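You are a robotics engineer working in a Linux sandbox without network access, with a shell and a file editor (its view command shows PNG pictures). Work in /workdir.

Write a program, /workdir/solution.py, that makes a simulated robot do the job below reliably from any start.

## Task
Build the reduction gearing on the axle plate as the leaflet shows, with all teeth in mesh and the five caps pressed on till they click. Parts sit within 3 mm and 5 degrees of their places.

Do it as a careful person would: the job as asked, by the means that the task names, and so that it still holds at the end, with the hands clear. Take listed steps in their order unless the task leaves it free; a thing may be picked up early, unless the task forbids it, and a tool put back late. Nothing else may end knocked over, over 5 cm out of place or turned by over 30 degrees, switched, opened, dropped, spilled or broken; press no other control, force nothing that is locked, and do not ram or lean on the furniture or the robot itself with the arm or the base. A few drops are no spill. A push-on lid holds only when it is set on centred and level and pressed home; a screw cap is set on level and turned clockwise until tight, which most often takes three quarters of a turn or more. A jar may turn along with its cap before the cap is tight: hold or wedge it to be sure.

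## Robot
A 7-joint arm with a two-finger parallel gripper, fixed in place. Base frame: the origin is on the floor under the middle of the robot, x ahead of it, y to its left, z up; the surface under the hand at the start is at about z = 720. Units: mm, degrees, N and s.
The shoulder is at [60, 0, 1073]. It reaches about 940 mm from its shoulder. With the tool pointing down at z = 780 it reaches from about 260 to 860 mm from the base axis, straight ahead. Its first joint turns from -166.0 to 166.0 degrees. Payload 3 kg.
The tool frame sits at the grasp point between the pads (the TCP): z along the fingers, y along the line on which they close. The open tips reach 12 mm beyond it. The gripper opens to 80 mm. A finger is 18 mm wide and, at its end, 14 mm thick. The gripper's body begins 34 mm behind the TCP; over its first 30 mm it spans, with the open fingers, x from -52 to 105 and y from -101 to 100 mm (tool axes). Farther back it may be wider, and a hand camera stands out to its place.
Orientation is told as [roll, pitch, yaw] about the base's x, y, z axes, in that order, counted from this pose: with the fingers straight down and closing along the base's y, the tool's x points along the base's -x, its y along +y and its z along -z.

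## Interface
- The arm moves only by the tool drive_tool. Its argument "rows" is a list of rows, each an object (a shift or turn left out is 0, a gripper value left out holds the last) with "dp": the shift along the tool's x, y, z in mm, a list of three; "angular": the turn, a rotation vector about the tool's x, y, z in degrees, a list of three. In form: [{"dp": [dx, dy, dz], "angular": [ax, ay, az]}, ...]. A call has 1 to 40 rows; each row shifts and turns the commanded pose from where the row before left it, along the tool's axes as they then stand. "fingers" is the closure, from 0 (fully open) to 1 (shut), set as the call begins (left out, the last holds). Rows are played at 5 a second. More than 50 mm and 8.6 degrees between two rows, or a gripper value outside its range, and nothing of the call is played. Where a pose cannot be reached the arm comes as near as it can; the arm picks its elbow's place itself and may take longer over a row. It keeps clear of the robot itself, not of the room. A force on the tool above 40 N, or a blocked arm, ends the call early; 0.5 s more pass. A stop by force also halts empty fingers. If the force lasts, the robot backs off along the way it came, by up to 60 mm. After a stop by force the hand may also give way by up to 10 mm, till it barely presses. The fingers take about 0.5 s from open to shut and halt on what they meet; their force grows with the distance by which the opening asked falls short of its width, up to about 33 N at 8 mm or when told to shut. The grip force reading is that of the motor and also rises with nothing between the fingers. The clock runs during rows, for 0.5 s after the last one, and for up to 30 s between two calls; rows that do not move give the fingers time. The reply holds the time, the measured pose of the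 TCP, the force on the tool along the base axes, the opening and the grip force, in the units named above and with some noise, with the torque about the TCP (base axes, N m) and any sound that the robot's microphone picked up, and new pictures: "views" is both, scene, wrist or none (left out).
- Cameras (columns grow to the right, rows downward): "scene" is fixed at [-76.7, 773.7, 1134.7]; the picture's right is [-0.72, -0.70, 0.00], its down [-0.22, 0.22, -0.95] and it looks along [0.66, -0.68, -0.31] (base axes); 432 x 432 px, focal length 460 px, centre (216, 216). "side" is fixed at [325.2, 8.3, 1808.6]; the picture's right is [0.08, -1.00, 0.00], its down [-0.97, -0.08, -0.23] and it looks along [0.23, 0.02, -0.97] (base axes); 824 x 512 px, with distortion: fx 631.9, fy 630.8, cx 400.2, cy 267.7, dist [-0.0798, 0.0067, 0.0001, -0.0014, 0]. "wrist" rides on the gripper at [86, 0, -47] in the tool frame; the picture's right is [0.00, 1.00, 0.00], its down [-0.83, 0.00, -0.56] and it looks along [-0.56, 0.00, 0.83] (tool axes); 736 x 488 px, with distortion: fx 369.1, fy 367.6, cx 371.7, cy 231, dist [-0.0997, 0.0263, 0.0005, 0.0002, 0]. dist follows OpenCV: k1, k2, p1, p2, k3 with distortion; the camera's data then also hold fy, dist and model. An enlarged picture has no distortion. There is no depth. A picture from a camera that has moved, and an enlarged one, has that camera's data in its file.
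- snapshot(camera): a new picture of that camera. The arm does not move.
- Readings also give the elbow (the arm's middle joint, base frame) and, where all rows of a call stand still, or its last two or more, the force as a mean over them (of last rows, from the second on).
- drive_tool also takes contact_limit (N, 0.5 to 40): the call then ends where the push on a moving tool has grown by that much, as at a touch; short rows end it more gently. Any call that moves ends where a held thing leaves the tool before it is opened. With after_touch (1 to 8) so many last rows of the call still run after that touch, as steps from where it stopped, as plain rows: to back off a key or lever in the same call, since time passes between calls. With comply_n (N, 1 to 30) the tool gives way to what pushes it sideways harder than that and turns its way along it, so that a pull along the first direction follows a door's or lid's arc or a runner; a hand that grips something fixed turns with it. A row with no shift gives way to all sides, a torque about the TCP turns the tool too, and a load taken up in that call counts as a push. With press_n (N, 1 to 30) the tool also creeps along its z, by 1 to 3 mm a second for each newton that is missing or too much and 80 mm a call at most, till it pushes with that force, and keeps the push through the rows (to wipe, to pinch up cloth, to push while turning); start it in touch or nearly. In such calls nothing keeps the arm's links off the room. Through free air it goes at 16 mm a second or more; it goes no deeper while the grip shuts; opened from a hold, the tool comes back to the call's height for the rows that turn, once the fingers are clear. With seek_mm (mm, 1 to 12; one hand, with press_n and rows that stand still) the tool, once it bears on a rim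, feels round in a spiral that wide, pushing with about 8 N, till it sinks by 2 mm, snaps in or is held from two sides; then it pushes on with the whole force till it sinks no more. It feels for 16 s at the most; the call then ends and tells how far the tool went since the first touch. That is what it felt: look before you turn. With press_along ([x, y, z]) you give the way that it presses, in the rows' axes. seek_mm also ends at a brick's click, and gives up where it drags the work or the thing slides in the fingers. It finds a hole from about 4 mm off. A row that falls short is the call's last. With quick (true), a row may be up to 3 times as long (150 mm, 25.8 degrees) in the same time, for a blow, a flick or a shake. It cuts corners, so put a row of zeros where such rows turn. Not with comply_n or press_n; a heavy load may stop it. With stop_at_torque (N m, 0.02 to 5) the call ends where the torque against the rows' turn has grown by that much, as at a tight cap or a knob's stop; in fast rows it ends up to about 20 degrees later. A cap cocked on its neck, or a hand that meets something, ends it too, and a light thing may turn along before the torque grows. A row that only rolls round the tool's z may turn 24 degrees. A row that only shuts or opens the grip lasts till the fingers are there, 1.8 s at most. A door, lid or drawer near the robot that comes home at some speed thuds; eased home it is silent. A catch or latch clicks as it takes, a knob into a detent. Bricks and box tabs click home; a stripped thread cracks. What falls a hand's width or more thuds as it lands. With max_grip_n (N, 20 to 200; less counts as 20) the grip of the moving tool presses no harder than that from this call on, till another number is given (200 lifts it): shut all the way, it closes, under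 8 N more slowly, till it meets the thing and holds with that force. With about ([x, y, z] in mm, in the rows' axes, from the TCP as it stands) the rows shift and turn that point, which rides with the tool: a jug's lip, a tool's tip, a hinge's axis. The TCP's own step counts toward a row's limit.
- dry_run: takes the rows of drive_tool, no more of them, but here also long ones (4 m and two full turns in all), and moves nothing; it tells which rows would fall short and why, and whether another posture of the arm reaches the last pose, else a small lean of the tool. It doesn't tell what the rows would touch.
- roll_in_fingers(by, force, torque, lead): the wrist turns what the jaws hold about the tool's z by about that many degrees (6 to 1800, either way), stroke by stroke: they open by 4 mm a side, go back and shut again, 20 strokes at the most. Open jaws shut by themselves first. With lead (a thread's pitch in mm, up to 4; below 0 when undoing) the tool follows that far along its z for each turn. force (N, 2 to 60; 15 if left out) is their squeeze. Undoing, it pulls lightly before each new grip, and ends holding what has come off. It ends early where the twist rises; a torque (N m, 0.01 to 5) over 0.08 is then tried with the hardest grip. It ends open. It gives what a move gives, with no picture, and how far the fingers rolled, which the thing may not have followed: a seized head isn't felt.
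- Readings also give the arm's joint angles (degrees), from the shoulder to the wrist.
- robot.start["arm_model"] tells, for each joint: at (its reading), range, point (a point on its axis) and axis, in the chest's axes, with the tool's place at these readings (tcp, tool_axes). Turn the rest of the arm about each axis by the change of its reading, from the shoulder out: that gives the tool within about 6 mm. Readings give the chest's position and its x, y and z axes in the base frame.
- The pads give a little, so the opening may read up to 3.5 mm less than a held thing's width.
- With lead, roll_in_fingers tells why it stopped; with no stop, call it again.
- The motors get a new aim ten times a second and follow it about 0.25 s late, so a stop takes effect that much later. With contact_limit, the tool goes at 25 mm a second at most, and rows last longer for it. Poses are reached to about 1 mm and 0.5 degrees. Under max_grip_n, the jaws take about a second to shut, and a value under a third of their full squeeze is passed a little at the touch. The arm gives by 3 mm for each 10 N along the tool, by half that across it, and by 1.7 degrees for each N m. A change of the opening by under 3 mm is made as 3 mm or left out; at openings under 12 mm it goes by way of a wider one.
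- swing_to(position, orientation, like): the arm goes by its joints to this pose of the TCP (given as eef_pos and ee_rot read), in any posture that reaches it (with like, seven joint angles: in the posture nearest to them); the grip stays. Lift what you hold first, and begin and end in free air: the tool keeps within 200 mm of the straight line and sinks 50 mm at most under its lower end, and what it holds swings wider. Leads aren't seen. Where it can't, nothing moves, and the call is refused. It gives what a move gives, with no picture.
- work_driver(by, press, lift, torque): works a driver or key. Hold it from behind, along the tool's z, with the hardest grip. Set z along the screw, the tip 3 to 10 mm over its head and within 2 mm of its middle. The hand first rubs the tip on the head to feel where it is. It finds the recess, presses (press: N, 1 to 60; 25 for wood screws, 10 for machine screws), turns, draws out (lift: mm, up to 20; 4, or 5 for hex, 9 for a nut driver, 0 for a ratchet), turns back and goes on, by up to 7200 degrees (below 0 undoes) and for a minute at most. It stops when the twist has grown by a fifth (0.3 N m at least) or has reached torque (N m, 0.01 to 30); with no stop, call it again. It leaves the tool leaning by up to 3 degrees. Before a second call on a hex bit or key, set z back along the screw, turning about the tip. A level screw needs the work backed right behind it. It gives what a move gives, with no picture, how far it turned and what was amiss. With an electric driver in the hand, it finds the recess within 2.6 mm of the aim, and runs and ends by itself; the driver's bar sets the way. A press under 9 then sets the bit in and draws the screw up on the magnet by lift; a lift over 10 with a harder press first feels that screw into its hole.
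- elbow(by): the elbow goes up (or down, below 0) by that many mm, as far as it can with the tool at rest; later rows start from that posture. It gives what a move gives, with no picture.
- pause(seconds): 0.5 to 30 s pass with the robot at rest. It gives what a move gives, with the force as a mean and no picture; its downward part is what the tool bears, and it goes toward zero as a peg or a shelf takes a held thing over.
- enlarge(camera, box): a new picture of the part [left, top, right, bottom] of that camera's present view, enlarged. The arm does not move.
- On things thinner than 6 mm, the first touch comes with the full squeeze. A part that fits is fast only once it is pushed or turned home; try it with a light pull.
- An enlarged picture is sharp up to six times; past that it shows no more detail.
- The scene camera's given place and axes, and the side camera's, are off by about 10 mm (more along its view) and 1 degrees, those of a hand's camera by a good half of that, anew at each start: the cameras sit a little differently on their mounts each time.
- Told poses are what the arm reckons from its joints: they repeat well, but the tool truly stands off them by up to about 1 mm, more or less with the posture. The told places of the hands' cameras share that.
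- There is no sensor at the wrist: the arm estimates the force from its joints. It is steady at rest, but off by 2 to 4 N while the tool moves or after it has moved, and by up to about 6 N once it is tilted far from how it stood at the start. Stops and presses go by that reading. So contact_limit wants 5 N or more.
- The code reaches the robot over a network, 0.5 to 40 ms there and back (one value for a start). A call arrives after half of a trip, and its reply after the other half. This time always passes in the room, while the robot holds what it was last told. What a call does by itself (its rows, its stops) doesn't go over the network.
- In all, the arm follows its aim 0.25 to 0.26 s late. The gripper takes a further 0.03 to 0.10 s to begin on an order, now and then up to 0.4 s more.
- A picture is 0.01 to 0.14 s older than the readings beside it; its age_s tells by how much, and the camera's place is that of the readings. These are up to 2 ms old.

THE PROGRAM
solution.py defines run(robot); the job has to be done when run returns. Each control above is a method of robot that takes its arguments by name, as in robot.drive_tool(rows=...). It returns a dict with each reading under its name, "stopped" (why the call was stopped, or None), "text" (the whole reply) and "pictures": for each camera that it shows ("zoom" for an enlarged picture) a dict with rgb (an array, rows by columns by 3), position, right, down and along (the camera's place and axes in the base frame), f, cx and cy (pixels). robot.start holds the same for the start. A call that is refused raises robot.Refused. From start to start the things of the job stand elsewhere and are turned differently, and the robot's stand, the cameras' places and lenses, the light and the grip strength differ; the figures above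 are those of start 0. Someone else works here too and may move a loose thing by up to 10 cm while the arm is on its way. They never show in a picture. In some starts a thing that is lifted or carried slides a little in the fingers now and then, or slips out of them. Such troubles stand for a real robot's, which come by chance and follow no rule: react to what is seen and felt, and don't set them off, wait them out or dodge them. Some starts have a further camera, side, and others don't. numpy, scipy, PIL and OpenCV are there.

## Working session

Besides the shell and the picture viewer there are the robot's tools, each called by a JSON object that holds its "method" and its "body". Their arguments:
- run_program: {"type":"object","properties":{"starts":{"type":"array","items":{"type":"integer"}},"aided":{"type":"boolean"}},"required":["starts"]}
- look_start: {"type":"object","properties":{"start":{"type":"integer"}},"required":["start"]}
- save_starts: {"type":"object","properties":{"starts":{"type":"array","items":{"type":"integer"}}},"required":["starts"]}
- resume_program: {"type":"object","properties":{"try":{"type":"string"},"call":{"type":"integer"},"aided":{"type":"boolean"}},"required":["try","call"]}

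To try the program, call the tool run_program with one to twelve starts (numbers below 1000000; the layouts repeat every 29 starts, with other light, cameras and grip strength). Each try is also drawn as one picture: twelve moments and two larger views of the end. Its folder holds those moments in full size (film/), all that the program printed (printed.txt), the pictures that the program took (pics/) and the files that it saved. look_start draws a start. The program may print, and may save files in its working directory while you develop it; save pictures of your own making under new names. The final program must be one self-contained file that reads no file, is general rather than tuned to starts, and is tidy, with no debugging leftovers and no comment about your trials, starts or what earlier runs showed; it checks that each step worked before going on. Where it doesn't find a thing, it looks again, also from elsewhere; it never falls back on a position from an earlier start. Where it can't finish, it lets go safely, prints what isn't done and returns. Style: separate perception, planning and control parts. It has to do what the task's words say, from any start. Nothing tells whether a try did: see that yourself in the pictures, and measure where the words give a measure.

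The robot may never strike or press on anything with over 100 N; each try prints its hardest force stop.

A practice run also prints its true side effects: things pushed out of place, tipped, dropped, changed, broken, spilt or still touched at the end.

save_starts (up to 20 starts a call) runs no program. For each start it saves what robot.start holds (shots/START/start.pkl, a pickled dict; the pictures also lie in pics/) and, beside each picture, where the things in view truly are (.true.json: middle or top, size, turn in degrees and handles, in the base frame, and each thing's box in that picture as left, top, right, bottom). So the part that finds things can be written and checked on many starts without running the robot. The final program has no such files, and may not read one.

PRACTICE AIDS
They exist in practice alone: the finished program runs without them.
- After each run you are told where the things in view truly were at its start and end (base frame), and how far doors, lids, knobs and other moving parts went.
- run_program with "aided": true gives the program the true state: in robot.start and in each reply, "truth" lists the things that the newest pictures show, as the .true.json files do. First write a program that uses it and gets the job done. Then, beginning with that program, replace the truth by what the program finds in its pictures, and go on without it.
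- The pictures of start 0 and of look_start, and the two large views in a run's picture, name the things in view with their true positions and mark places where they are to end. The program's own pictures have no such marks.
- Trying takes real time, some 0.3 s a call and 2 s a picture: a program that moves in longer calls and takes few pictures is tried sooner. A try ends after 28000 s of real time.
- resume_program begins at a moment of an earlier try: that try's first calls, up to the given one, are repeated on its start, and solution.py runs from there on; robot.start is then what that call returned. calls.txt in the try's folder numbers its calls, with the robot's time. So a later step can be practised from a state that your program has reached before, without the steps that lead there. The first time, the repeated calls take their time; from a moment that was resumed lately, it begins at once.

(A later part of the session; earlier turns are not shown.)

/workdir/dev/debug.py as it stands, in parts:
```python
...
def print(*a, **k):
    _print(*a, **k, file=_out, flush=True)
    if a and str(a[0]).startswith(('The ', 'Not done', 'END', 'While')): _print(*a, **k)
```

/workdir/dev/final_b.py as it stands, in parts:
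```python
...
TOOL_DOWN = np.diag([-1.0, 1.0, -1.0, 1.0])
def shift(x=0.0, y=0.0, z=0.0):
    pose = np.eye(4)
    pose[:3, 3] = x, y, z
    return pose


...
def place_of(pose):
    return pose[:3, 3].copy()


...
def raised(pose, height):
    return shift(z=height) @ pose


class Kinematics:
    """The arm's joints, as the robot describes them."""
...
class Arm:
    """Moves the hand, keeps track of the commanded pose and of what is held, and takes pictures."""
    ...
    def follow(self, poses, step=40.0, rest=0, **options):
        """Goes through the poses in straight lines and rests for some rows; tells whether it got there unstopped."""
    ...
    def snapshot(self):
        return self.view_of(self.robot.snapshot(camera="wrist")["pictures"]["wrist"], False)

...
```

```bash
cd /workdir && cat src/e_planning.py
```

```text
from d_finding import *  # BUILD


# ======================================================================================
# Planning
# ======================================================================================

CLEAR_Z = TABLE_Z + 92.0
APPROACH, CARRYING_GAP, WRIST_ROOM = 34.0, 12.0, 72.0
FREE_FALL = 2.5  # how far over its seat a part may be let go for the fingers' sake


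def attitude(heading, lean=0.0):
    """The tool pointing down with its camera looking along the heading, then leant towards that heading."""
    return turn(z=heading) @ turn(y=-lean) @ TOOL_DOWN


def raised(pose, height):
    return shift(z=height) @ pose


class Kinematics:
    """The arm's joints, as the robot describes them."""

    STRAIGHTEST_ELBOW = 31.0
    JOINT_MARGINS = np.array([8, 8, 8, 1.5, 8, 8, 8])

    def __init__(self, start):
        model = start["arm_model"]
        chest, tool = shift(*start["chest position"]), shift(*model["tcp"])
        chest[:3, :3], tool[:3, :3] = np.transpose(start["chest axes"]), np.transpose(model["tool_axes"])
        self.at, self.tool = np.array(model["at"]), mean_pose([chest @ tool])
        self.points, self.axes = apply(chest, model["point"]), np.array(model["axis"]) @ chest[:3, :3].T
        self.shoulder = self.points[1]
        self.low, self.high = (model["range"] + np.outer(self.JOINT_MARGINS, (1, -1))).T
        self.low[3] = self.STRAIGHTEST_ELBOW

    def forward(self, angles):
        """The tool's pose, and a point on each joint's axis and that axis."""
        motion, points, axes = np.eye(4), [], []
        for point, axis, change in zip(self.points, self.axes, angles - self.at):
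            points.append(apply(motion, point))
            axes.append(motion[:3, :3] @ axis)
            motion = motion @ shift(*point) @ turn(*axis * change) @ shift(*-point)
        return motion @ self.tool, np.array(points), np.array(axes)

    def wrist(self, angles):
        """Points along the middle of the wrist and of the forearm's end."""
        joints = self.forward(angles)[1]
        return np.linspace(joints[5], joints[3], 9)[:4]

    def azimuth(self, point):
        return bearing(point - self.shoulder)

    def may_reach(self, tool):
        """A quick test of the distance from the shoulder to the wrist."""
        x, y, z = apply(inverse(tool), self.shoulder)
        return np.hypot(np.hypot(x, y) - 88, z + 207) < 718.3

    def posture(self, tool):
        """Joint angles that give this pose with the elbow up and the wrist not about to flip; or None."""
        if not self.may_reach(tool):
            return None
        azimuth = self.azimuth(place_of(tool))
        roll = wrap(azimuth - yaw_of(tool) + 45) - 45
        angles = np.array([azimuth, 30, 0, 110, 0, 40, roll])
        freedom = np.array([1, 1, 0.15, 1, 1, 1, 1])
        for _ in range(60):
            pose, points, axes = self.forward(angles)
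            twist = cv2.Rodrigues(tool[:3, :3] @ pose[:3, :3].T)[0].ravel()
            error = np.r_[place_of(tool) - place_of(pose), 200 * twist]
            if np.linalg.norm(error) < 0.5:
                return angles if abs(angles[4]) < 50 + 2 * max(angles[5], 0) else None
            slopes = np.hstack([np.cross(axes, place_of(pose) - points), 200 * axes]).T * freedom
            step = np.degrees(freedom * (slopes.T @ np.linalg.solve(slopes @ slopes.T + 20 * np.eye(6), error)))
            angles = (angles + step / max(1.0, np.abs(step).max() / 15)).clip(self.low, self.high)
        return None


@dataclass(eq=False)
class Grasp:
    """A way to hold a part: its pose in the tool's frame, and the way in which the hand leaves with it.

    A direct one can put the part on its axle; a slanted one draws it from under something.
    """
    kind: Kind
    waist: Waist
    grip: np.ndarray
    opening: float
    direct: bool = True
    slanted: bool = False

    @property
    def points(self):
        return apply(self.grip, self.kind.shape.surface)

    @property
    def wide_open(self):
        return min(self.waist.width + 24, FULL_OPENING)

    @property
    def box(self):
        return np.array([[self.points.min(axis=0), self.points.max(axis=0)]])


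def way_out(tool, slanted=False):
    """The direction in which open fingers slide off what lies between them: nearest to up, or straight back."""
    direction = -tool[:3, 2] if slanted else UP - tool[:3, 1] * tool[2, 1]
    return direction / np.linalg.norm(direction)


def along_way_out(tool, height):
    return shift(*way_out(tool) * height / way_out(tool)[2]) @ tool


def hand_boxes(openings, margin):
    fingers = [grown(finger_boxes(opening), (margin, margin, min(margin, 1.0))) for opening in openings]
    return np.vstack(fingers + [grown(HAND_BOXES, margin + 1.5)])


def pad_contact(waist, grip):
    """The length over which a waist lies well within the pads."""
    heights = np.arange(waist.low + 0.25, waist.high, 0.5)
    x, _, z = apply(grip @ waist.frame, np.outer(heights, UP)).T
    depth = np.minimum.reduce([PAD_HALF_WIDTH - np.abs(x), PAD_TIP - z, z - PAD_BACK])
    return float((depth / 3).clip(0, 1).sum() / 2)


def times_tried(tool, failed):
    return sum(np.trace(tool[:3, :3].T @ other[:3, :3]) > 2.8 for other in failed)


def meshing_spin(place, teeth, mate, mate_teeth):
    """A spin at which teeth at this place fall into the gaps of the mate, whose pose is given."""
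    towards = bearing(place - place_of(mate))
    return towards + 180 - (180 - (towards - yaw_of(mate)) * mate_teeth) / teeth


def best_release(grasp):
    """The lean at which a held part is best let go on the table: its cost, the lean and the tool's height."""
    leans = np.arange(-88, 60, 2.0)
    down = np.c_[np.sin(np.radians(leans)), 0 * leans, np.cos(np.radians(leans))]
    part = (grasp.points @ down.T).max(axis=0)
    hand = (box_corners(hand_boxes([grasp.opening], 1.0)).reshape(-1, 3) @ down.T).max(axis=0)
    drop, rise = (hand - part).clip(0), -down @ grasp.grip[:3, 2]
    tilt = np.degrees(np.arccos((np.abs(rise) if grasp.kind.reversible else rise).clip(-1, 1)))
    shape = grasp.kind.shape
    unsteady = tilt / np.degrees(np.arctan2(shape.prisms[0].radius, shape.centre_of_mass[2]))
    on_its_side = 40 + np.abs(tilt - 90) / 3
    cost = np.where(unsteady < 0.93, 14 * unsteady ** 2, on_its_side)
    cost += drop * (0.3 + 0.08 * drop) + 0.01 * np.abs(leans)
    best = np.argmin(cost)
    return cost[best], leans[best], max(part[best], hand[best])


class Planner:
    """Chooses poses and ways for the hand that the arm reaches and that keep it clear of things."""

    def __init__(self, kinematics, world, lens):
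        self.kinematics, self.world, self.lens = kinematics, world, lens

    def obstacles_near(self, point, without=None):
        points = self.world.obstacles(without)
        distances = np.linalg.norm(points[:, :2] - point[:2], axis=1)
        return np.vstack([points[distances < 65], thinned(points[(distances >= 65) & (distances < 330)], 5.0)])

    def lift_over_floor(self, tool, boxes):
        corners = apply(tool, box_corners(boxes).reshape(-1, 3))
        return float((self.world.floor(corners, 1.0) - corners[:, 2]).max())

    @staticmethod
    def lift_over_points(tool, boxes, points, way=UP):
        """How far the hand has to be drawn this way from this pose to be free from there on."""
        return float(leaving_distance(boxes, apply(inverse(tool), points), -way @ tool[:3, :3]).max(initial=-np.inf))

    def lift_over_all(self, tool, boxes, points):
        return max(self.lift_over_floor(tool, boxes), self.lift_over_points(tool, boxes, points))

    def lift_for_travel(self, tool, held=None):
        """How far this pose lies under the height at which hand and part pass over everything."""
        corners = box_corners(hand_boxes([FULL_OPENING], 0)).reshape(-1, 3)
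        corners = apply(tool, corners if held is None else np.vstack([corners, held.points]))
        return float((np.maximum(self.world.floor(corners, 14.0), CLEAR_Z) - corners[:, 2]).max())

    def above(self, tool, held=None):
        return raised(tool, max(0.0, self.lift_for_travel(tool, held)))

    def drawn_out(self, tool, held=None):
        """The pose at travelling height that the hand gets to by its way out."""
        return along_way_out(tool, max(0.0, self.lift_for_travel(tool, held)))

    def posture(self, tool, obstacles):
        """The arm's posture at this pose if its wrist and forearm are clear there, else None."""
        angles = self.kinematics.posture(tool)
        if angles is None:
            return None
        for centre in self.kinematics.wrist(angles):
            gap = np.linalg.norm(obstacles - centre, axis=1).min(initial=np.inf)
            if min(gap, centre[2] - self.world.floor(centre, 50)) < WRIST_ROOM:
                return None
        return angles

    def high_route(self, start, goal, postures, held):
        """Poses from start to goal along the joints' own way, raised where that dips or nears the leaflet."""
        way = np.linspace(*postures, int(np.abs(postures[1] - postures[0]).max() / 6) + 2)
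        poses = [start, *(self.kinematics.forward(angles)[0] for angles in way[1:-1]), goal]
        lifts = ndimage.maximum_filter1d([max(0.0, self.lift_for_travel(pose, held)) for pose in poses], 3)
        return [raised(pose, lift) for pose, lift in zip(poses, lifts)] + [goal]

    def low_route(self, start, goal, postures, held):
        """Poses from over start to over goal that keep a held part just clear of all, so that it can't fall far."""
        way = np.linspace(*postures, int(np.abs(postures[1] - postures[0]) @ (11, 6, 4, 4, 2, 2, 2) / 8) + 2)
        poses = [start, *(self.kinematics.forward(angles)[0] for angles in way[1:-1]), goal]
        hand = grown(np.vstack([hand_boxes([held.waist.width], 0), held.box]), CARRYING_GAP)
        obstacles, heights = thinned(self.world.obstacles(), 4.0), []
        for pose, angles in zip(poses, way):
            wrist = grown(self.kinematics.wrist(angles)[:, None], WRIST_ROOM)
            heights.append(pose[2, 3] + max(self.lift_over_all(pose, hand, obstacles),
                                            self.lift_over_all(np.eye(4), wrist, obstacles)))
        steps = np.arange(len(poses))
        heights = (heights - 10.0 * np.abs(steps - steps[:, None])).max(axis=1)
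        route = [raised(pose, height - pose[2, 3]) for pose, height in zip(poses, heights)]
        return [along_way_out(start, heights[0] - start[2, 3]), *route[1:]]

    def survey_poses(self, offset):
        """Poses high over the table from which every place in reach shows at least twice."""
        poses = []
        for ring, (radius, lean) in enumerate(((340, -20), (500, -14), (600, 10))):
            azimuths = np.array([-42, -14, 14, 42]) + offset
            for azimuth in azimuths[::-1] if ring % 2 == 0 else azimuths:
                poses.append(shift(*self.kinematics.shoulder[:2], TABLE_Z + 310) @ turn(z=azimuth)
                             @ shift(radius) @ attitude(-0.4 * azimuth, lean))
        return poses

    def look_pose(self, point, heading, lean, distance=180.0, aside=0.0):
        """The nearest pose at travelling height from which the camera looks at the point like this, or None."""
        for further in range(0, 140, 10):
            sight = apply(self.lens.mount, (aside, 0, distance + further))
            tool = shift(*point) @ attitude(heading, lean) @ shift(*-sight)
            if self.lift_for_travel(tool) <= 0 and self.kinematics.may_reach(tool):
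                return tool
        return None

    def calibration_poses(self, point):
        azimuth, obstacles = self.kinematics.azimuth(point), self.obstacles_near(point)
        stands = ((-90, 0, 200, 0), (0, 0, 200, -110), (0, 0, 200, 110), (0, 18, 230, 0), (0, -15, 320, 0),
                  (90, 0, 200, 0), (180, 0, 200, -90), (180, 0, 200, 90), (180, -30, 200, 0))
        poses = [self.look_pose(point, azimuth + heading, *rest) for heading, *rest in stands]
        return [pose for pose in poses if pose is not None and self.posture(pose, obstacles) is not None]

    def next_look(self, thing, earlier):
        """A pose from which the thing shows free of others, and from another side than in the earlier views."""
        point = thing.middle
        azimuth, obstacles = self.kinematics.azimuth(point), self.obstacles_near(point, thing)
        radius = np.percentile(np.linalg.norm(thing.points - point, axis=1), 95) + 5
        options = []
        for heading, lean in product(range(-100, 200, 20), (-20, 0, 16, 28)):
            tool = self.look_pose(point, azimuth + heading, lean)
            if tool is not None:
                sight = (tool @ self.lens.mount)[:3, 2]
                aside = np.linalg.norm(np.cross(obstacles - point, sight), axis=1)
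                in_front = (aside < radius - 6) & ((obstacles - point) @ sight < 0)
                crowd = np.log1p((aside < radius).sum()) + np.log1p(in_front.sum())
                sameness = sum(max(0.0, sight @ view.camera[:3, 2] - 0.72) for view in earlier)
                options.append((crowd + 25 * sameness + 0.02 * abs(lean) + 0.004 * abs(heading), tool))
        options.sort(key=lambda option: option[0])
        return next((tool for _, tool in options if self.posture(tool, obstacles) is not None), None)

    def spins(self, kind, axle):
        """The spins in the plate's frame with which a part may go on its axle."""
        place = AXLE_TIPS[axle]
        if not kind.teeth:
            return np.arange(0, 360, 10.0)
        if kind is CRANK:
            wheel = self.world.stacks[axle + 1][-1]
            return [wrap(meshing_spin(place, kind.teeth, wheel.pose, wheel.kind.teeth), 360 / kind.teeth)]
        driver = self.world.seat(CRANK, 0) if axle == 1 else self.world.stacks[axle - 1][-1].pose
        return meshing_spin(place, kind.teeth, driver, PINION_TEETH) + np.arange(kind.teeth) * 360 / kind.teeth

    def mounting(self, grasp, axle):
        """The held part's home in the plate's frame, spun so that the hand has room and a view; or None."""
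        tip = apply(self.world.plate, AXLE_TIPS[axle])
        obstacles, openings = self.obstacles_near(tip), (grasp.waist.width, grasp.waist.width + 9)
        beside = obstacles[np.linalg.norm(obstacles[:, :2] - tip[:2], axis=1) > 4]
        options = []
        for spin in self.spins(grasp.kind, axle):
            home = self.world.seat(grasp.kind, axle) @ turn(z=spin)
            tool = self.over_tip(self.world.plate @ home @ inverse(grasp.grip), axle)
            margin = next((margin for margin in (5, 3, 1.2)
                           if self.lift_over_points(tool, hand_boxes(openings, margin), beside) < FREE_FALL), None)
            if margin is not None:
                sight = place_of(raised(tool, 25) @ self.lens.mount) - tip
                in_sight = np.linalg.norm(np.cross(beside - tip, sight), axis=1) < 7 * np.linalg.norm(sight)
                hidden = (in_sight & (beside[:, 2] > tip[2])).sum()
                askew = abs(wrap(yaw_of(tool) - yaw_of(self.world.plate), 180))
                twisted = abs(wrap(yaw_of(tool) - self.kinematics.azimuth(tip) - 45))
                options.append((8 / margin + 0.4 * np.log1p(hidden) + askew / 40 + (twisted / 130) ** 6, home, tool))
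        options.sort(key=lambda option: option[0])
        return next((home for _, home, tool in options if self.workable(tool, obstacles, grasp)), None)

    def over_tip(self, tool, axle):
        """The pose, raised if the hand's body would meet the axle's tip."""
        lowest = apply(self.world.plate, AXLE_TIPS[axle])[2] + HAND_BOXES[0, 1, 2] + 3.5
        return raised(tool, max(0.0, lowest - tool[2, 3]))

    def lowest_on_axle(self, tool, held, axle):
        """The pose, raised if the hand itself would meet the axle's tip, the plate or a mounted part."""
        tool, boxes = self.over_tip(tool, axle), hand_boxes([held.waist.width], 1.0)
        lift = max(self.lift_over_floor(tool, boxes) + FIRST_SEAT + 0.5 - PLATE_SIZE[2],
                   self.lift_over_points(tool, boxes, self.obstacles_near(place_of(tool))))
        return raised(tool, np.clip(lift, 0, FREE_FALL + 1))

    def workable(self, tool, obstacles, held):
        return all(self.posture(pose, obstacles) is not None for pose in (tool, self.above(tool, held)))

    @staticmethod
    def hand_attitudes(part, direct):
        """The ways to set the hand about a waist of the part, each with the least that it costs."""
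        ways = []
        for waist in part.kind.waists[:1] if direct else part.kind.waists:
            middle = waist.frame @ shift(z=max(waist.high - waist.depth, (waist.low + waist.high) / 2))
            for direction, pitch in product(waist.directions, [0] if direct else range(-180, 180, 4)):
                tool = part.pose @ middle @ attitude(direction - 90, pitch) @ shift(z=-(PAD_BACK + PAD_TIP) / 2)
                lean, roll = 180 - tilt_of(tool), np.degrees(np.arcsin(abs(tool[2, 1]) * 0.9999))
                if lean < 56 and roll < 32:
                    ways.append((0.04 * lean + 0.12 * roll + 0.7 * (waist is not part.kind.waists[0]), waist, tool))
        return sorted(ways, key=lambda way: way[0])

    def grasps_along(self, part, waist, centred, direct, slanted, obstacles):
        """The grasps, with their costs, that this attitude of the hand allows as deep as it can go."""
        out = way_out(centred, slanted)
        for offset in [0] if direct else range(-12, 13, 3):
            start = shift(*np.cross(out, centred[:3, 1]) * offset) @ centred
            if not self.kinematics.may_reach(raised(start, 10)):
                continue
            closed = hand_boxes([waist.width + 2.5], 0.6)
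            own = self.lift_over_points(start, closed, part.points, out) + 1.0 if part.kind.teeth else 0.0
            for gap, margin, tightness in ((3.5, 1.2, 3), (6, 2.5, 1), (9, 4, 0)):
                openings = (waist.width, waist.width + 2 * gap)
                boxes = hand_boxes(openings, margin)
                floor = (self.lift_over_floor(start, hand_boxes(openings, 1.0)) + 0.8) / out[2]
                tool = shift(*out * max(0.0, own, floor, self.lift_over_points(start, boxes, obstacles, out))) @ start
                grasp = Grasp(part.kind, waist, inverse(tool) @ part.pose, openings[1], direct, slanted)
                contact = pad_contact(waist, grasp.grip)
                if contact <= (4.5 if direct else 2.5):
                    break
                if slanted and not self.rises_freely(tool, np.vstack([boxes, grasp.box]), obstacles):
                    break
                yield tightness + 40 / contact + 0.03 * abs(offset), grasp

    def rises_freely(self, tool, boxes, obstacles):
        """Whether the hand can go up once it has been drawn straight back."""
        return self.lift_over_points(tool @ shift(z=-APPROACH), boxes, obstacles) < 0

    def overhung(self, part):
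        """Whether a mounted gear juts out over the part."""
        gearing = self.world.gearing()
        over = gearing[gearing[:, 2] > part.points[:, 2].max(), :2]
        return KDTree(part.points[:, :2]).query(over)[0].min(initial=np.inf) < 0.7

    def grasp(self, part, axle, failed=()):
        """The best grasp that mounts the part or, failing that, lets it be set down in a better way; or None.

        Without an axle it is only to be set down. Attitudes of the hand near the failed ones count as worse.
        """
        obstacles = self.obstacles_near(part.middle, part)
        azimuth = self.kinematics.azimuth(part.middle)
        sorts = ((True, False), (False, False), (False, True))
        for direct, slanted in sorts[2 if self.overhung(part) else axle is None:]:
            best, least = None, np.inf
            for base, waist, centred in self.hand_attitudes(part, direct):
                if base + 3 > least:
                    break
                base += 0.3 * (wrap(yaw_of(centred) - azimuth - 20) / 100) ** 2
                base += 3 * times_tried(centred, failed)
                if base + 3 > least:
                    continue
                for cost, grasp in self.grasps_along(part, waist, centred, direct, slanted, obstacles):
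                    cost += base + (0 if direct else best_release(grasp)[0])
                    if (cost < least and self.workable(part.pose @ inverse(grasp.grip), obstacles, grasp)
                            and not (direct and part.kind is CRANK and self.mounting(grasp, axle) is None)):
                        best, least = grasp, cost
            if best is not None:
                print("  grasp", direct, slanted, round(least, 1), best.opening, best.grip[:3, 3].round(1), round(180 - tilt_of(best.grip)), round(pad_contact(best.waist, best.grip), 1))  # DEBUG
                return best
        return None

    @staticmethod
    def touches(tool, boxes, points):
        local = apply(inverse(tool), points)
        return any(((local > low) & (local < high)).all(axis=1).any() for low, high in boxes)

    def pushes(self, part, obstacles):
        """The poses between which a finger of the open hand can push the part, each pair with its gain."""
        boxes, tree = hand_boxes([FULL_OPENING], 1.5), KDTree(obstacles)
        core = part.middle + 0.6 * (part.points - part.middle)
        for heading, lean, finger in product(range(0, 360, 10), (0, 25, 40, 55), finger_boxes(FULL_OPENING)[::3]):
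            tool = shift(*part.middle) @ attitude(heading, lean) @ shift(lean / 8, -finger[:, 1].mean(), -PAD_TIP)
            tool = raised(tool, max(-3.0, self.lift_over_floor(tool, boxes) + 0.5))
            for quarter, offset in product(range(0, 360, 90), (0, -5, 5)):
                way, aside = turn(z=heading + quarter)[:3, :2].T
                start = shift(*aside * offset) @ tool
                start = shift(*-way * max(0.0, self.lift_over_points(start, boxes, part.points, -way))) @ start
                if (not self.touches(shift(*way * 8) @ start, finger[None], core)
                        or self.lift_over_points(start, boxes, obstacles, way_out(start, True)) > 0):
                    continue
                stroke = next((length for length in range(2, 30, 2) if tree.query(core + way * length)[0].min() < 1.2
                               or self.touches(shift(*way * (length + 2)) @ start, boxes, obstacles)), 30)
                if stroke >= 8 and self.rises_freely(start, boxes, obstacles):
                    room = min(tree.query(part.middle + way * stroke + UP * 10)[0], 22)
                    yield room + stroke / 4 - 0.03 * lean - 0.3 * abs(offset), start, shift(*way * stroke) @ start

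    def push(self, part, failed):
        """The best two poses between which to push a part out of a tight place, or None."""
        obstacles = self.obstacles_near(part.middle, part)
        options = sorted(self.pushes(part, obstacles), key=lambda push: 8 * times_tried(push[1], failed) - push[0])
        return next((ends for _, *ends in options if all(self.workable(end, obstacles, None) for end in ends)), None)

    def crank_hold(self, pose):
        """A pose in which the fingertips hold the mounted crank's lever at its hub, or None."""
        obstacles = self.obstacles_near(place_of(pose))
        tools = [raised(tool, 5.5) for *_, tool in self.hand_attitudes(Part(CRANK, pose), True)]
        tools.sort(key=lambda tool: abs(wrap(yaw_of(tool) - self.kinematics.azimuth(place_of(pose)) - 45)))
        return next((tool for tool in tools if self.workable(tool, obstacles, None)), None)

    def neighbours(self, parts):
        """The other loose parts that stand near enough to these to be in the hand's way, nearest first."""
        distances = {other: min(flat_distance(other.middle, part.middle) for part in parts)
                     for other in self.world.loose if other not in parts}
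        return sorted((other for other in distances if distances[other] < 125), key=distances.get)

    def backed_off(self, tool, grasp):
        """The pose straight behind this one from which the opened hand rises without catching the part."""
        boxes, points = grown(finger_boxes(grasp.wide_open), (4, 4, 14)), apply(tool, grasp.points)
        poses = (tool @ shift(z=-back) for back in range(0, 80, 5))
        return next((pose for pose in poses if self.lift_over_points(pose, boxes, points) < 0), tool)

    def setting_down(self, grasp, origin):
        """The tool's pose at which to let the held part go on a free spot of the table, or None."""
        _, lean, height = best_release(grasp)
        taken, shoulder = KDTree(self.world.obstacles()[:, :2]), self.kinematics.shoulder
        spots = [shoulder * (1, 1, 0) + apply(turn(z=azimuth), (radius, 0, TABLE_Z))
                 for radius, azimuth in product(range(380, 700, 25), range(-30, 48, 3))]
        spots = [spot for spot in spots if self.world.floor(spot, 45) == TABLE_Z]
        spots.sort(key=lambda spot: flat_distance(spot, origin) / 10 + abs(flat_distance(spot, shoulder) - 540) / 8
                   - min(taken.query(spot[:2])[0], 110))
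        boxes = hand_boxes([grasp.opening], 8)
        for spot in spots[:40]:
            obstacles = self.obstacles_near(spot)
            for heading in (0, 30, -30, 60, -60, 90, -90, 120, 150, 180):
                tool = shift(*spot + UP * height) @ attitude(self.kinematics.azimuth(spot) + heading, lean)
                if all(self.lift_over_points(pose, boxes, obstacles) < 0 and self.workable(pose, obstacles, grasp)
                       and self.kinematics.posture(pose)[5] > 20 for pose in (tool, self.backed_off(tool, grasp))):
                    return tool
        return None
```

```bash
cd /workdir && cat src/f_control.py; sed -n 1,5p runs/043_start1011/calls.txt; sed -n 285,345p runs/043_start1011/calls.txt | cut -c1-200
```

```text
from e_planning import *  # BUILD


# ======================================================================================
# Control
# ======================================================================================


class Setback(Exception):
    """A step didn't go as planned; it may be tried again after a new look."""


class Arm:
    """Moves the hand, keeps track of the commanded pose and of what is held, and takes pictures."""

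    TOUCH_N, GENTLE_GRIP_N, FULL_GRIP_N = 6.0, 20, 200

    def __init__(self, robot):
        self.robot, self.held, self.sounds = robot, None, []
        self.note(robot.start)
        self.aim = self.tool.copy()
        self.whole_picture = robot.snapshot(camera="wrist")["pictures"]["wrist"]
        self.lens = Lens(self.whole_picture, self.tool)

    def note(self, reply):
        self.tool = shift(*reply["eef_pos"])
        self.tool[:3, :3] = Rotation.from_euler("xyz", reply["ee_rot"], degrees=True).as_matrix() @ TOOL_DOWN[:3, :3]
        self.force, self.opening = np.array(reply["wrist_force"]), reply["grip_width"]
        self.angles = np.array(reply["joint angles"])
        if "heard" in reply:
            self.sounds.append(str(reply["heard"]))
        if self.held is not None and self.opening < self.held.waist.width - 4.5:
            self.give_up_hold()

    def give_up_hold(self):
        """Opens the fingers again after a part has left them, since they may have shut on an axle."""
        lost = self.held
        self.open_to(lost.waist.width)
        raise Setback(f"the {lost.kind.name} is no longer between the fingers")

    def follow(self, poses, step=40.0, rest=0, **options):
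        """Goes through the poses in straight lines and rests for some rows; tells whether it got there unstopped."""
        path = [self.aim]
        for goal in poses:
            start = path[-1]
            way, twist = place_of(goal) - place_of(start), turn_of(inverse(start) @ goal)
            count = int(np.ceil(max(np.linalg.norm(way) / step, np.linalg.norm(twist) / min(8.0, step)) - 1e-6))
            path += [shift(*way * k / count) @ start @ turn(*twist * k / count) for k in range(1, count + 1)]
        path += [path[-1]] * max(rest, len(path) == 1)
        for first in range(0, len(path) - 1, 40):
            stretch = path[first:first + 41]
            steps = [inverse(a) @ b for a, b in zip(stretch, stretch[1:])]
            rows = [{"dp": place_of(row).tolist(), "angular": turn_of(row).tolist()} for row in steps]
            reply = self.robot.drive_tool(rows=rows, **options)
            self.aim = self.reached(stretch, np.array(reply["eef_pos"])) if reply["stopped"] else stretch[-1]
            self.note(reply)
            if reply["stopped"]:
                return False
        return True

    @staticmethod
    def reached(path, place):
        """The pose on the path up to which the tool got."""
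        fine = np.vstack([np.linspace(a, b, 40) for a, b in zip(path, path[1:])])
        return mean_pose([fine[np.argmin(np.linalg.norm(fine[:, :3, 3] - place, axis=1))]])

    def move(self, *poses, step=40.0, rest=0):
        if not self.follow(poses, step, rest):
            raise Setback("the hand was stopped on its way")

    def feel_towards(self, pose, step=2.0):
        """Goes slowly towards the pose till something is touched; tells whether it got there."""
        for _ in range(3):
            before = place_of(self.tool)
            if self.follow([pose], step, rest=1, contact_limit=self.TOUCH_N):
                return True
            if np.linalg.norm(place_of(self.tool) - before) < 0.6:
                break
        return False

    def swing(self, pose, angles):
        """Takes this pose in this posture, which also sets the commanded pose anew."""
        orientation = Rotation.from_matrix((pose @ TOOL_DOWN)[:3, :3]).as_euler("xyz", degrees=True)
        try:
            reply = self.robot.swing_to(position=place_of(pose).tolist(), orientation=orientation.tolist(),
                                        like=angles.tolist())
        except self.robot.Refused as refusal:
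            self.realign()
            if np.abs(apply(self.tool - pose, box_corners(HAND_BOXES[:1]))).max() < 4:
                return
            raise Setback(f"the arm can't take a pose: {refusal}") from refusal
        self.aim = pose
        self.note(reply)
        if reply["stopped"]:
            self.realign()
            raise Setback("the arm was stopped in a swing")

    def work_fingers(self, closure, rest, **options):
        """Sets the closure, once more if a stop halts the fingers."""
        for _ in range(3):
            if self.follow([], rest=rest, fingers=float(closure), **options):
                break

    def open_to(self, opening):
        self.held = None
        self.work_fingers(np.clip(1 - opening / FULL_OPENING, 0, 1), 2)

    def shut(self):
        """Closes gently till the pads meet something, and only then squeezes fully."""
        for limit in (self.GENTLE_GRIP_N, self.FULL_GRIP_N):
            self.work_fingers(1, 3, max_grip_n=limit)

    def realign(self):
        """Takes the measured pose as the commanded one, so that the errors of many rows don't add up."""
        print("  realign", (place_of(self.tool) - place_of(self.aim)).round(1), Rotation.from_matrix(self.tool[:3, :3] @ self.aim[:3, :3].T).as_rotvec(degrees=True).round(1))  # DEBUG
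        self.aim = self.tool.copy()

    def view_of(self, picture, enlarged):
        return View(picture, self.lens.tool_pose(picture, self.tool), self.opening, self.lens, enlarged)

    def snapshot(self):
        return self.view_of(self.robot.snapshot(camera="wrist")["pictures"]["wrist"], False)

    def zoom(self, point, height):
        """An enlarged picture that is so many mm high at this point."""
        whole = View(self.whole_picture, self.tool, self.opening, self.lens)
        size = np.minimum(whole.size, whole.size * max(height * whole.scale_at(point) / whole.size[1], 1 / 6))
        corner = (whole.project(point) - size / 2).clip(0, whole.size - size)
        reply = self.robot.enlarge(camera="wrist", box=[int(round(edge)) for edge in (*corner, *corner + size)])
        return self.view_of(reply["pictures"]["zoom"], True)
1 0.1 s snapshot
2 0.8 s drive_tool
3 1.7 s drive_tool
4 2.5 s drive_tool
5 4.6 s drive_tool
285 448.8 s drive_tool
286 450.0 s drive_tool
287 458.7 s drive_tool
288 467.2 s drive_tool
289 476.0 s drive_tool
290 477.9 s drive_tool
291 479.1 s drive_tool
292 479.8 s drive_tool
293 481.1 s drive_tool
294 481.9 s drive_tool
295 486.2 s drive_tool
296 487.9 s swing_to
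297 487.9 s snapshot
298 488.6 s drive_tool
299 490.3 s drive_tool
300 491.4 s swing_to
301 491.5 s snapshot
302 492.2 s drive_tool
303 493.8 s drive_tool
304 494.9 s swing_to
305 494.9 s snapshot
306 495.6 s drive_tool
307 497.2 s drive_tool
308 498.3 s swing_to
309 498.3 s snapshot
310 499.1 s drive_tool
311 500.6 s drive_tool
312 501.4 s swing_to
313 501.4 s snapshot
314 502.1 s drive_tool
315 504.3 s drive_tool
316 505.4 s swing_to
317 505.4 s snapshot
318 506.1 s drive_tool
319 509.1 s drive_tool
320 510.5 s swing_to
321 510.5 s snapshot
322 511.2 s drive_tool
323 514.2 s drive_tool
324 515.3 s swing_to
325 515.3 s snapshot
326 516.1 s drive_tool
327 517.6 s drive_tool
328 518.8 s swing_to
329 518.8 s snapshot
330 519.6 s drive_tool
331 521.7 s drive_tool
332 522.8 s swing_to
333 522.8 s snapshot
334 523.6 s drive_tool
335 526.5 s drive_tool
336 527.6 s swing_to
337 527.6 s snapshot
338 528.4 s drive_tool
339 531.3 s drive_tool
340 532.4 s swing_to
341 532.4 s snapshot
342 539.0 s drive_tool
343 542.7 s drive_tool
344 544.0 s swing_to
345 544.0 s enlarge
```

```bash
cd /workdir && sed -n 255,297p runs/043_start1011/calls.txt | cut -c1-200 | paste - - - ; cat dev/debug.py; ls runs/043_start1011/film
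```

```text
255 392.8 s drive_tool	256 396.8 s drive_tool	257 397.5 s swing_to
258 398.7 s drive_tool	259 401.8 s drive_tool	260 401.8 s enlarge
261 402.6 s drive_tool	262 404.8 s drive_tool	263 406.5 s drive_tool
264 407.6 s drive_tool	265 416.3 s drive_tool	266 422.0 s drive_tool
267 422.9 s drive_tool	268 423.0 s enlarge	269 423.0 s enlarge
270 423.9 s drive_tool	271 424.6 s drive_tool	272 428.8 s drive_tool
273 429.7 s drive_tool	274 431.0 s drive_tool	275 432.2 s drive_tool
276 432.2 s enlarge	277 433.4 s drive_tool	278 438.0 s drive_tool
279 438.9 s swing_to	280 440.0 s drive_tool	281 443.1 s drive_tool
282 443.2 s enlarge	283 444.0 s drive_tool	284 446.9 s drive_tool
285 448.8 s drive_tool	286 450.0 s drive_tool	287 458.7 s drive_tool
288 467.2 s drive_tool	289 476.0 s drive_tool	290 477.9 s drive_tool
291 479.1 s drive_tool	292 479.8 s drive_tool	293 481.1 s drive_tool
294 481.9 s drive_tool	295 486.2 s drive_tool	296 487.9 s swing_to
297 487.9 s snapshot		


import os, pickle, sys, time, traceback
np.set_printoptions(suppress=True, linewidth=200, legacy='1.25')
_log = []; _B = []
_view_of, _note = Arm.view_of, Arm.note
def _vo(self, picture, enlarged):
    v = _view_of(self, picture, enlarged); w = _B[0].world
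    pic = dict(picture); pic['rgb'] = 'v%04d.png' % len(_log); os.makedirs('v', exist_ok=True); cv2.imwrite('v/' + pic['rgb'], v.rgb)
    _log.append(dict(tag=sys._getframe(2).f_code.co_name, pic=pic, tool=v.tool, w=self.opening, hand=v.hand, enlarged=enlarged, mount=self.lens.mount, white=self.lens.white,
        held=self.held and (self.held.kind.name, self.held.grip), plate=w.plate, board=w.board, leaflet=w.leaflet, loose=[(p.kind.name, p.pose) for p in w.loose],
        stacks=[[(p.kind.name, p.pose) for p in s] for s in w.stacks], blobs=[(b.tint, b.points) for b in w.blobs], truth=_truth.get('t'), call=_truth.get('n')))
    if enlarged and _log[-1]['tag'] != 'calibrate': print('#%d' % (len(_log) - 1), end=' ')
    return v
def _n(self, reply):
    s = reply.get('stopped')
    if s and 'as much as was asked' not in s: print('  STOP', s[:110], reply['eef_pos'], reply['wrist_force'])
    if 'heard' in reply: print('  HEARD', reply['heard'], reply['eef_pos'], reply['time_s'])
    return _note(self, reply)
Arm.view_of, Arm.note = _vo, _n
def _main(b): b.build()
_truth = {}
class _R:
    def __init__(self, r): self.r = r; self.start = r.start; self.Refused = r.Refused
    def __getattr__(self, n):
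        f = getattr(self.r, n)
        def g(**k):
            rep = f(**k)
            if n in ('enlarge', 'snapshot'): _truth['t'] = rep.get('truth')
            _truth['n'] = _truth.get('n', 0) + 1
            return rep
        return g
def run(robot):
    robot = _R(robot)
    t0 = time.time(); _B.append(Builder(robot))
    try: _main(_B[0])
    except Exception: traceback.print_exc(file=sys.stdout)
    finally:
        st = {k: v for k, v in robot.start.items() if k != 'pictures'}
        pickle.dump(dict(views=_log, start=st), open('log.pkl', 'wb'))
        sys.stdout.flush()
    print('END left', len(_B[0].steps), 'views', len(_log), 'real %.0f cpu %.0f' % (time.time() - t0, time.process_time()), 'MB', __import__('resource').getrusage(0).ru_maxrss // 1024)
_print = print; _out = open('out.txt', 'w')
def print(*a, **k):
    _print(*a, **k, file=_out, flush=True)
    if a and str(a[0]).startswith(('The ', 'Not done', 'END', 'While')): _print(*a, **k)
00_0s.png
01_33s.png
02_84s.png
03_127s.png
04_197s.png
05_280s.png
06_447s.png
07_627s.png
08_782s.png
09_925s.png
10_1140s.png
11_1305s.png
```

```bash
cd /workdir && cat > solution.py <<'EOF'
def run(robot):
    s = robot.start
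    print(s["text"][:900])
    robot.snapshot(camera="scene"); robot.snapshot(camera="wrist")
    try: robot.snapshot(camera="side")
    except Exception as e: print(e)
    raise SystemError("harness only")
EOF
```

```text
(no output)
```

{"method": "resume_program", "body": {"try": "043_start1011", "call": 289}}

```text
start 1011: the program crashed; ended at 476 s after 3 calls; force stops 1, the hardest at 43 N; side effects: none; picture: runs/044_start1011/film.png
truly, at the start (base frame, mm): axle plate middle [690.0, 50.0, 756.0], turned -90.0 degrees; short spacer middle [562.0, 162.0, 725.0], turned 95.0 degrees; short spacer middle [576.0, 346.0, 725.0], turned -178.0 degrees; medium spacer middle [822.0, 337.0, 729.0], turned 6.0 degrees; long spacer middle [638.0, 196.0, 733.0], turned 98.0 degrees; extra long spacer middle [790.0, 179.0, 737.0], turned -7.0 degrees; hand crank middle [637.0, 330.0, 730.0], turned 57.0 degrees; red gear middle [821.0, 105.0, 727.0], turned 3.0 degrees; yellow gear middle [545.0, 94.0, 727.0], turned 2.0 degrees; green gear middle [750.0, -267.0, 727.0], turned 58.0 degrees; blue gear middle [721.0, -135.0, 727.0], turned -169.0 degrees; axle cap middle [602.0, -69.0, 727.0], turned -69.0 degrees; axle cap middle [736.0, -202.0, 727.0], turned 174.0 degrees; axle cap middle [796.0, -5.0, 727.0], turned 30.0 degrees; axle cap middle [564.0, -90.0, 727.0], turned -121.0 degrees; axle cap middle [780.0, -114.0, 727.0], turned -146.0 degrees
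truly, at the end (base frame, mm): axle plate middle [690.0, 50.0, 756.0], turned -90.0 degrees; short spacer middle [683.0, 102.0, 738.0], turned 148.0 degrees; short spacer middle [697.0, 73.0, 738.0], turned 78.0 degrees; medium spacer middle [545.0, 255.0, 729.0], turned 71.0 degrees; long spacer middle [638.0, 196.0, 733.0], turned 98.0 degrees; extra long spacer middle [790.0, 179.0, 737.0], turned -7.0 degrees; hand crank middle [637.0, 330.0, 730.0], turned 57.0 degrees; red gear middle [821.0, 105.0, 727.0], turned 3.0 degrees; yellow gear middle [545.0, 94.0, 727.0], turned 2.0 degrees; green gear middle [750.0, -267.0, 727.0], turned 58.0 degrees; blue gear middle [721.0, -135.0, 727.0], turned -169.0 degrees; axle cap middle [602.0, -69.0, 727.0], turned -69.0 degrees; axle cap middle [736.0, -202.0, 727.0], turned 174.0 degrees; axle cap middle [796.0, -5.0, 727.0], turned 30.0 degrees; axle cap middle [564.0, -90.0, 727.0], turned -121.0 degrees; axle cap middle [780.0, -114.0, 727.0], turned -146.0 degrees
time_s: 476.0
eef_pos: [549.5, 250.9, 752.1]
ee_rot: [-0.3, -14.4, 114.2]
wrist_force: [-0.6, 2.5, -1.1]
moment: [-0.23, 0.03, 0.27]
grip_width: 16.6
gripper_force: 0.1
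joint angles: [-1.3, 38.1, 24.4, 124.4, -1.1, 21.3, -94.7]
elbow: [315.0, 28.0, 1275.9]
joints allow a turn about the tool's z of: [250.0, -150.0]
chest position: [-0.1, 0.1, 1073.1]
chest axes: [[1.0, 0.0, 0.0001], [0.0, 1.0, 0.0], [-0.0001, 0.0, 1.0]]
stops so far: 1, the hardest at 43 N
stopped in row 40: the force on the tool passed its limit at 43 N (the readings are from after the stop); the commanded pose is now the measured one
Traceback (most recent call last):
  File "solution.py", line 7, in run
    raise SystemError("harness only")
SystemError: harness only
```

```bash
cd /workdir && cp solution.py dev/h_look.py && cp dev/final_b.py solution.py
```

```text
(no output)
```

```bash
cd /workdir && ls runs/044_start1011/pics && python - <<'EOF'
import cv2, glob
fs=sorted(glob.glob('runs/044_start1011/pics/*.png'))[-3:]
ims=[cv2.imread(f) for f in fs]
print(fs)
ims=[cv2.resize(i,(int(i.shape[1]*560/i.shape[0]),560)) for i in ims]
cv2.imwrite('/tmp/a.png',cv2.hconcat(ims))
EOF
```

```text
332_scene.json
332_scene.png
333_wrist.json
333_wrist.png
334_side.json
334_side.png
['runs/044_start1011/pics/332_scene.png', 'runs/044_start1011/pics/333_wrist.png', 'runs/044_start1011/pics/334_side.png']
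```

View /tmp/a.png

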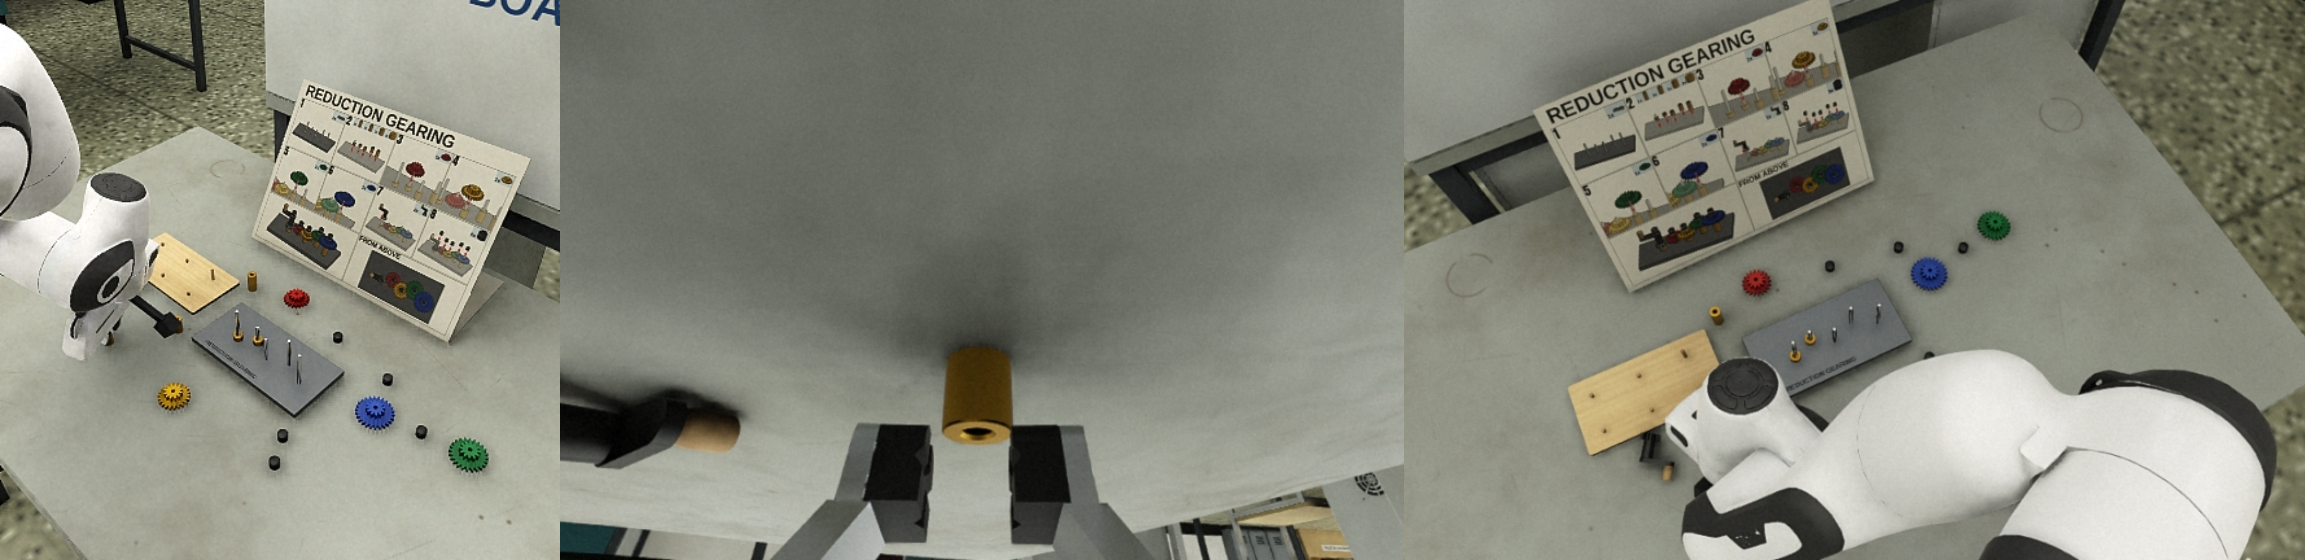

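```bash
cd /workdir && cat > dev/h_look.py <<'EOF'
def run(robot):
    s = robot.start
    print(s["text"][:1200])
    print({k: v for k, v in s.items() if k not in ("text", "pictures", "arm_model")})
    robot.snapshot(camera="scene"); robot.snapshot(camera="wrist")
    raise SystemError("harness only")
EOF
cp dev/h_look.py solution.py
```

```text
(no output)
```

{"method": "resume_program", "body": {"try": "043_start1011", "call": 287}}

```text
start 1011: the program crashed; ended at 459 s after 2 calls; force stops 0; side effects: gt spacer2 is still touched; picture: runs/045_start1011/film.png
truly, at the start (base frame, mm): axle plate middle [690.0, 50.0, 756.0], turned -90.0 degrees; short spacer middle [562.0, 162.0, 725.0], turned 95.0 degrees; short spacer middle [576.0, 346.0, 725.0], turned -178.0 degrees; medium spacer middle [822.0, 337.0, 729.0], turned 6.0 degrees; long spacer middle [638.0, 196.0, 733.0], turned 98.0 degrees; extra long spacer middle [790.0, 179.0, 737.0], turned -7.0 degrees; hand crank middle [637.0, 330.0, 730.0], turned 57.0 degrees; red gear middle [821.0, 105.0, 727.0], turned 3.0 degrees; yellow gear middle [545.0, 94.0, 727.0], turned 2.0 degrees; green gear middle [750.0, -267.0, 727.0], turned 58.0 degrees; blue gear middle [721.0, -135.0, 727.0], turned -169.0 degrees; axle cap middle [602.0, -69.0, 727.0], turned -69.0 degrees; axle cap middle [736.0, -202.0, 727.0], turned 174.0 degrees; axle cap middle [796.0, -5.0, 727.0], turned 30.0 degrees; axle cap middle [564.0, -90.0, 727.0], turned -121.0 degrees; axle cap middle [780.0, -114.0, 727.0], turned -146.0 degrees
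truly, at the end (base frame, mm): axle plate middle [690.0, 50.0, 756.0], turned -90.0 degrees; short spacer middle [683.0, 102.0, 738.0], turned 148.0 degrees; short spacer middle [697.0, 73.0, 738.0], turned 78.0 degrees; medium spacer middle [765.0, 339.0, 753.0], turned 29.0 degrees; long spacer middle [638.0, 196.0, 733.0], turned 98.0 degrees; extra long spacer middle [790.0, 179.0, 737.0], turned -7.0 degrees; hand crank middle [637.0, 330.0, 730.0], turned 57.0 degrees; red gear middle [821.0, 105.0, 727.0], turned 3.0 degrees; yellow gear middle [545.0, 94.0, 727.0], turned 2.0 degrees; green gear middle [750.0, -267.0, 727.0], turned 58.0 degrees; blue gear middle [721.0, -135.0, 727.0], turned -169.0 degrees; axle cap middle [602.0, -69.0, 727.0], turned -69.0 degrees; axle cap middle [736.0, -202.0, 727.0], turned 174.0 degrees; axle cap middle [796.0, -5.0, 727.0], turned 30.0 degrees; axle cap middle [564.0, -90.0, 727.0], turned -121.0 degrees; axle cap middle [780.0, -114.0, 727.0], turned -146.0 degrees
time_s: 458.7
eef_pos: [766.6, 341.0, 759.2]
ee_rot: [0.9, -15.0, 70.1]
wrist_force: [-0.5, -0.5, -0.8]
moment: [-0.02, 0.28, 0.05]
grip_width: 15.6
gripper_force: 16.0
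joint angles: [18.4, 64.3, 8.6, 67.3, 6.3, 39.5, -53.3]
elbow: [360.0, 113.0, 1136.9]
joints allow a turn about the tool's z of: [190.0, -180.0]
chest position: [-0.0, 0.1, 1073.1]
chest axes: [[1.0, 0.0, 0.0], [0.0, 1.0, 0.0], [0.0, 0.0, 1.0]]
{'stopped': None, 'time_s': 458.7, 'eef_pos': [766.6, 341.0, 759.2], 'ee_rot': [0.9, -15.0, 70.1], 'wrist_force': [-0.5, -0.5, -0.8], 'moment': [-0.02, 0.28, 0.05], 'grip_width': 15.6, 'gripper_force': 16.0, 'joint angles': [18.4, 64.3, 8.6, 67.3, 6.3, 39.5, -53.3], 'elbow': [360.0, 113.0, 1136.9], "joints allow a turn about the tool's z of": [190.0, -180.0], 'chest position': [-0.0, 0.1, 1073.1], 'chest axes': [[1.0, 0.0, 0.0], [0.0, 1.0, 0.0], [0.0, 0.0, 1.0]]}
Traceback (most recent call last):
  File "solution.py", line 6, in run
    raise SystemError("harness only")
SystemError: harness only
```

{"method": "resume_program", "body": {"try": "043_start1011", "call": 288}}

```text
start 1011: the program crashed; ended at 460 s after 2 calls; force stops 0; side effects: none; picture: runs/046_start1011/film.png
truly, at the start (base frame, mm): axle plate middle [690.0, 50.0, 756.0], turned -90.0 degrees; short spacer middle [562.0, 162.0, 725.0], turned 95.0 degrees; short spacer middle [576.0, 346.0, 725.0], turned -178.0 degrees; medium spacer middle [822.0, 337.0, 729.0], turned 6.0 degrees; long spacer middle [638.0, 196.0, 733.0], turned 98.0 degrees; extra long spacer middle [790.0, 179.0, 737.0], turned -7.0 degrees; hand crank middle [637.0, 330.0, 730.0], turned 57.0 degrees; red gear middle [821.0, 105.0, 727.0], turned 3.0 degrees; yellow gear middle [545.0, 94.0, 727.0], turned 2.0 degrees; green gear middle [750.0, -267.0, 727.0], turned 58.0 degrees; blue gear middle [721.0, -135.0, 727.0], turned -169.0 degrees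; axle cap middle [602.0, -69.0, 727.0], turned -69.0 degrees; axle cap middle [736.0, -202.0, 727.0], turned 174.0 degrees; axle cap middle [796.0, -5.0, 727.0], turned 30.0 degrees; axle cap middle [564.0, -90.0, 727.0], turned -121.0 degrees; axle cap middle [780.0, -114.0, 727.0], turned -146.0 degrees
truly, at the end (base frame, mm): axle plate middle [690.0, 50.0, 756.0], turned -90.0 degrees; short spacer middle [683.0, 102.0, 738.0], turned 148.0 degrees; short spacer middle [697.0, 73.0, 738.0], turned 78.0 degrees; medium spacer middle [820.0, 337.0, 729.0], turned 17.0 degrees; long spacer middle [638.0, 196.0, 733.0], turned 98.0 degrees; extra long spacer middle [790.0, 179.0, 737.0], turned -7.0 degrees; hand crank middle [637.0, 330.0, 730.0], turned 57.0 degrees; red gear middle [821.0, 105.0, 727.0], turned 3.0 degrees; yellow gear middle [545.0, 94.0, 727.0], turned 2.0 degrees; green gear middle [750.0, -267.0, 727.0], turned 58.0 degrees; blue gear middle [721.0, -135.0, 727.0], turned -169.0 degrees; axle cap middle [602.0, -69.0, 727.0], turned -69.0 degrees; axle cap middle [736.0, -202.0, 727.0], turned 174.0 degrees; axle cap middle [796.0, -5.0, 727.0], turned 30.0 degrees; axle cap middle [564.0, -90.0, 727.0], turned -121.0 degrees; axle cap middle [780.0, -114.0, 727.0], turned -146.0 degrees
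time_s: 460.1
eef_pos: [724.8, 346.6, 775.0]
ee_rot: [-0.8, -15.5, 70.9]
wrist_force: [-0.1, 0.5, -0.9]
moment: [-0.07, 0.27, 0.13]
grip_width: 0.0
gripper_force: 19.9
joint angles: [17.0, 55.1, 11.4, 83.9, 3.1, 30.5, -50.6]
elbow: [347.0, 105.0, 1187.9]
joints allow a turn about the tool's z of: [190.0, -190.0]
chest position: [-0.0, 0.1, 1073.1]
chest axes: [[1.0, 0.0, 0.0], [0.0, 1.0, 0.0], [0.0, 0.0, 1.0]]
{'stopped': None, 'time_s': 460.1, 'eef_pos': [724.8, 346.6, 775.0], 'ee_rot': [-0.8, -15.5, 70.9], 'wrist_force': [-0.1, 0.5, -0.9], 'moment': [-0.07, 0.27, 0.13], 'grip_width': 0.0, 'gripper_force': 19.9, 'joint angles': [17.0, 55.1, 11.4, 83.9, 3.1, 30.5, -50.6], 'elbow': [347.0, 105.0, 1187.9], "joints allow a turn about the tool's z of": [190.0, -190.0], 'chest position': [-0.0, 0.1, 1073.1], 'chest axes': [[1.0, 0.0, 0.0], [0.0, 1.0, 0.0], [0.0, 0.0, 1.0]]}
Traceback (most recent call last):
  File "solution.py", line 6, in run
    raise SystemError("harness only")
SystemError: harness only
```

```bash
cd /workdir && cp dev/final_b.py solution.py
```

```text
(no output)
```

```bash
cd /workdir && cp dev/final_b.py solution.py && cat >> solution.py <<'EOF'


def run(robot):
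    arm = Arm(robot)
    kin = Kinematics(robot.start) if "arm_model" in robot.start else None
    def pose(p, r):
        t = shift(*p); t[:3, :3] = Rotation.from_euler("xyz", r, degrees=True).as_matrix() @ TOOL_DOWN[:3, :3]
        return t
    def say(tag):
        print(tag, place_of(arm.tool).round(1), arm.force, arm.opening, arm.angles)
    say("start")
    a, b = np.array([766.6, 341.0, 0, 0.9, -15, 70.1]), np.array([549.5, 250.9, 0, -0.3, -14.4, 114.2])
    arm.follow([raised(arm.aim, 20)], step=5)
    for t in np.r_[np.arange(0.2, 0.81, 0.2), np.arange(0.85, 1.11, 0.05)]:
        v = a + (b - a) * t
        v[2] = 779 if t < 0.84 else 752
        ok = arm.follow([pose(v[:3], v[3:])], step=3)
        say(f"{t:.2f} {ok}")
    raise SystemError("harness only")
EOF
```

```text
(no output)
```

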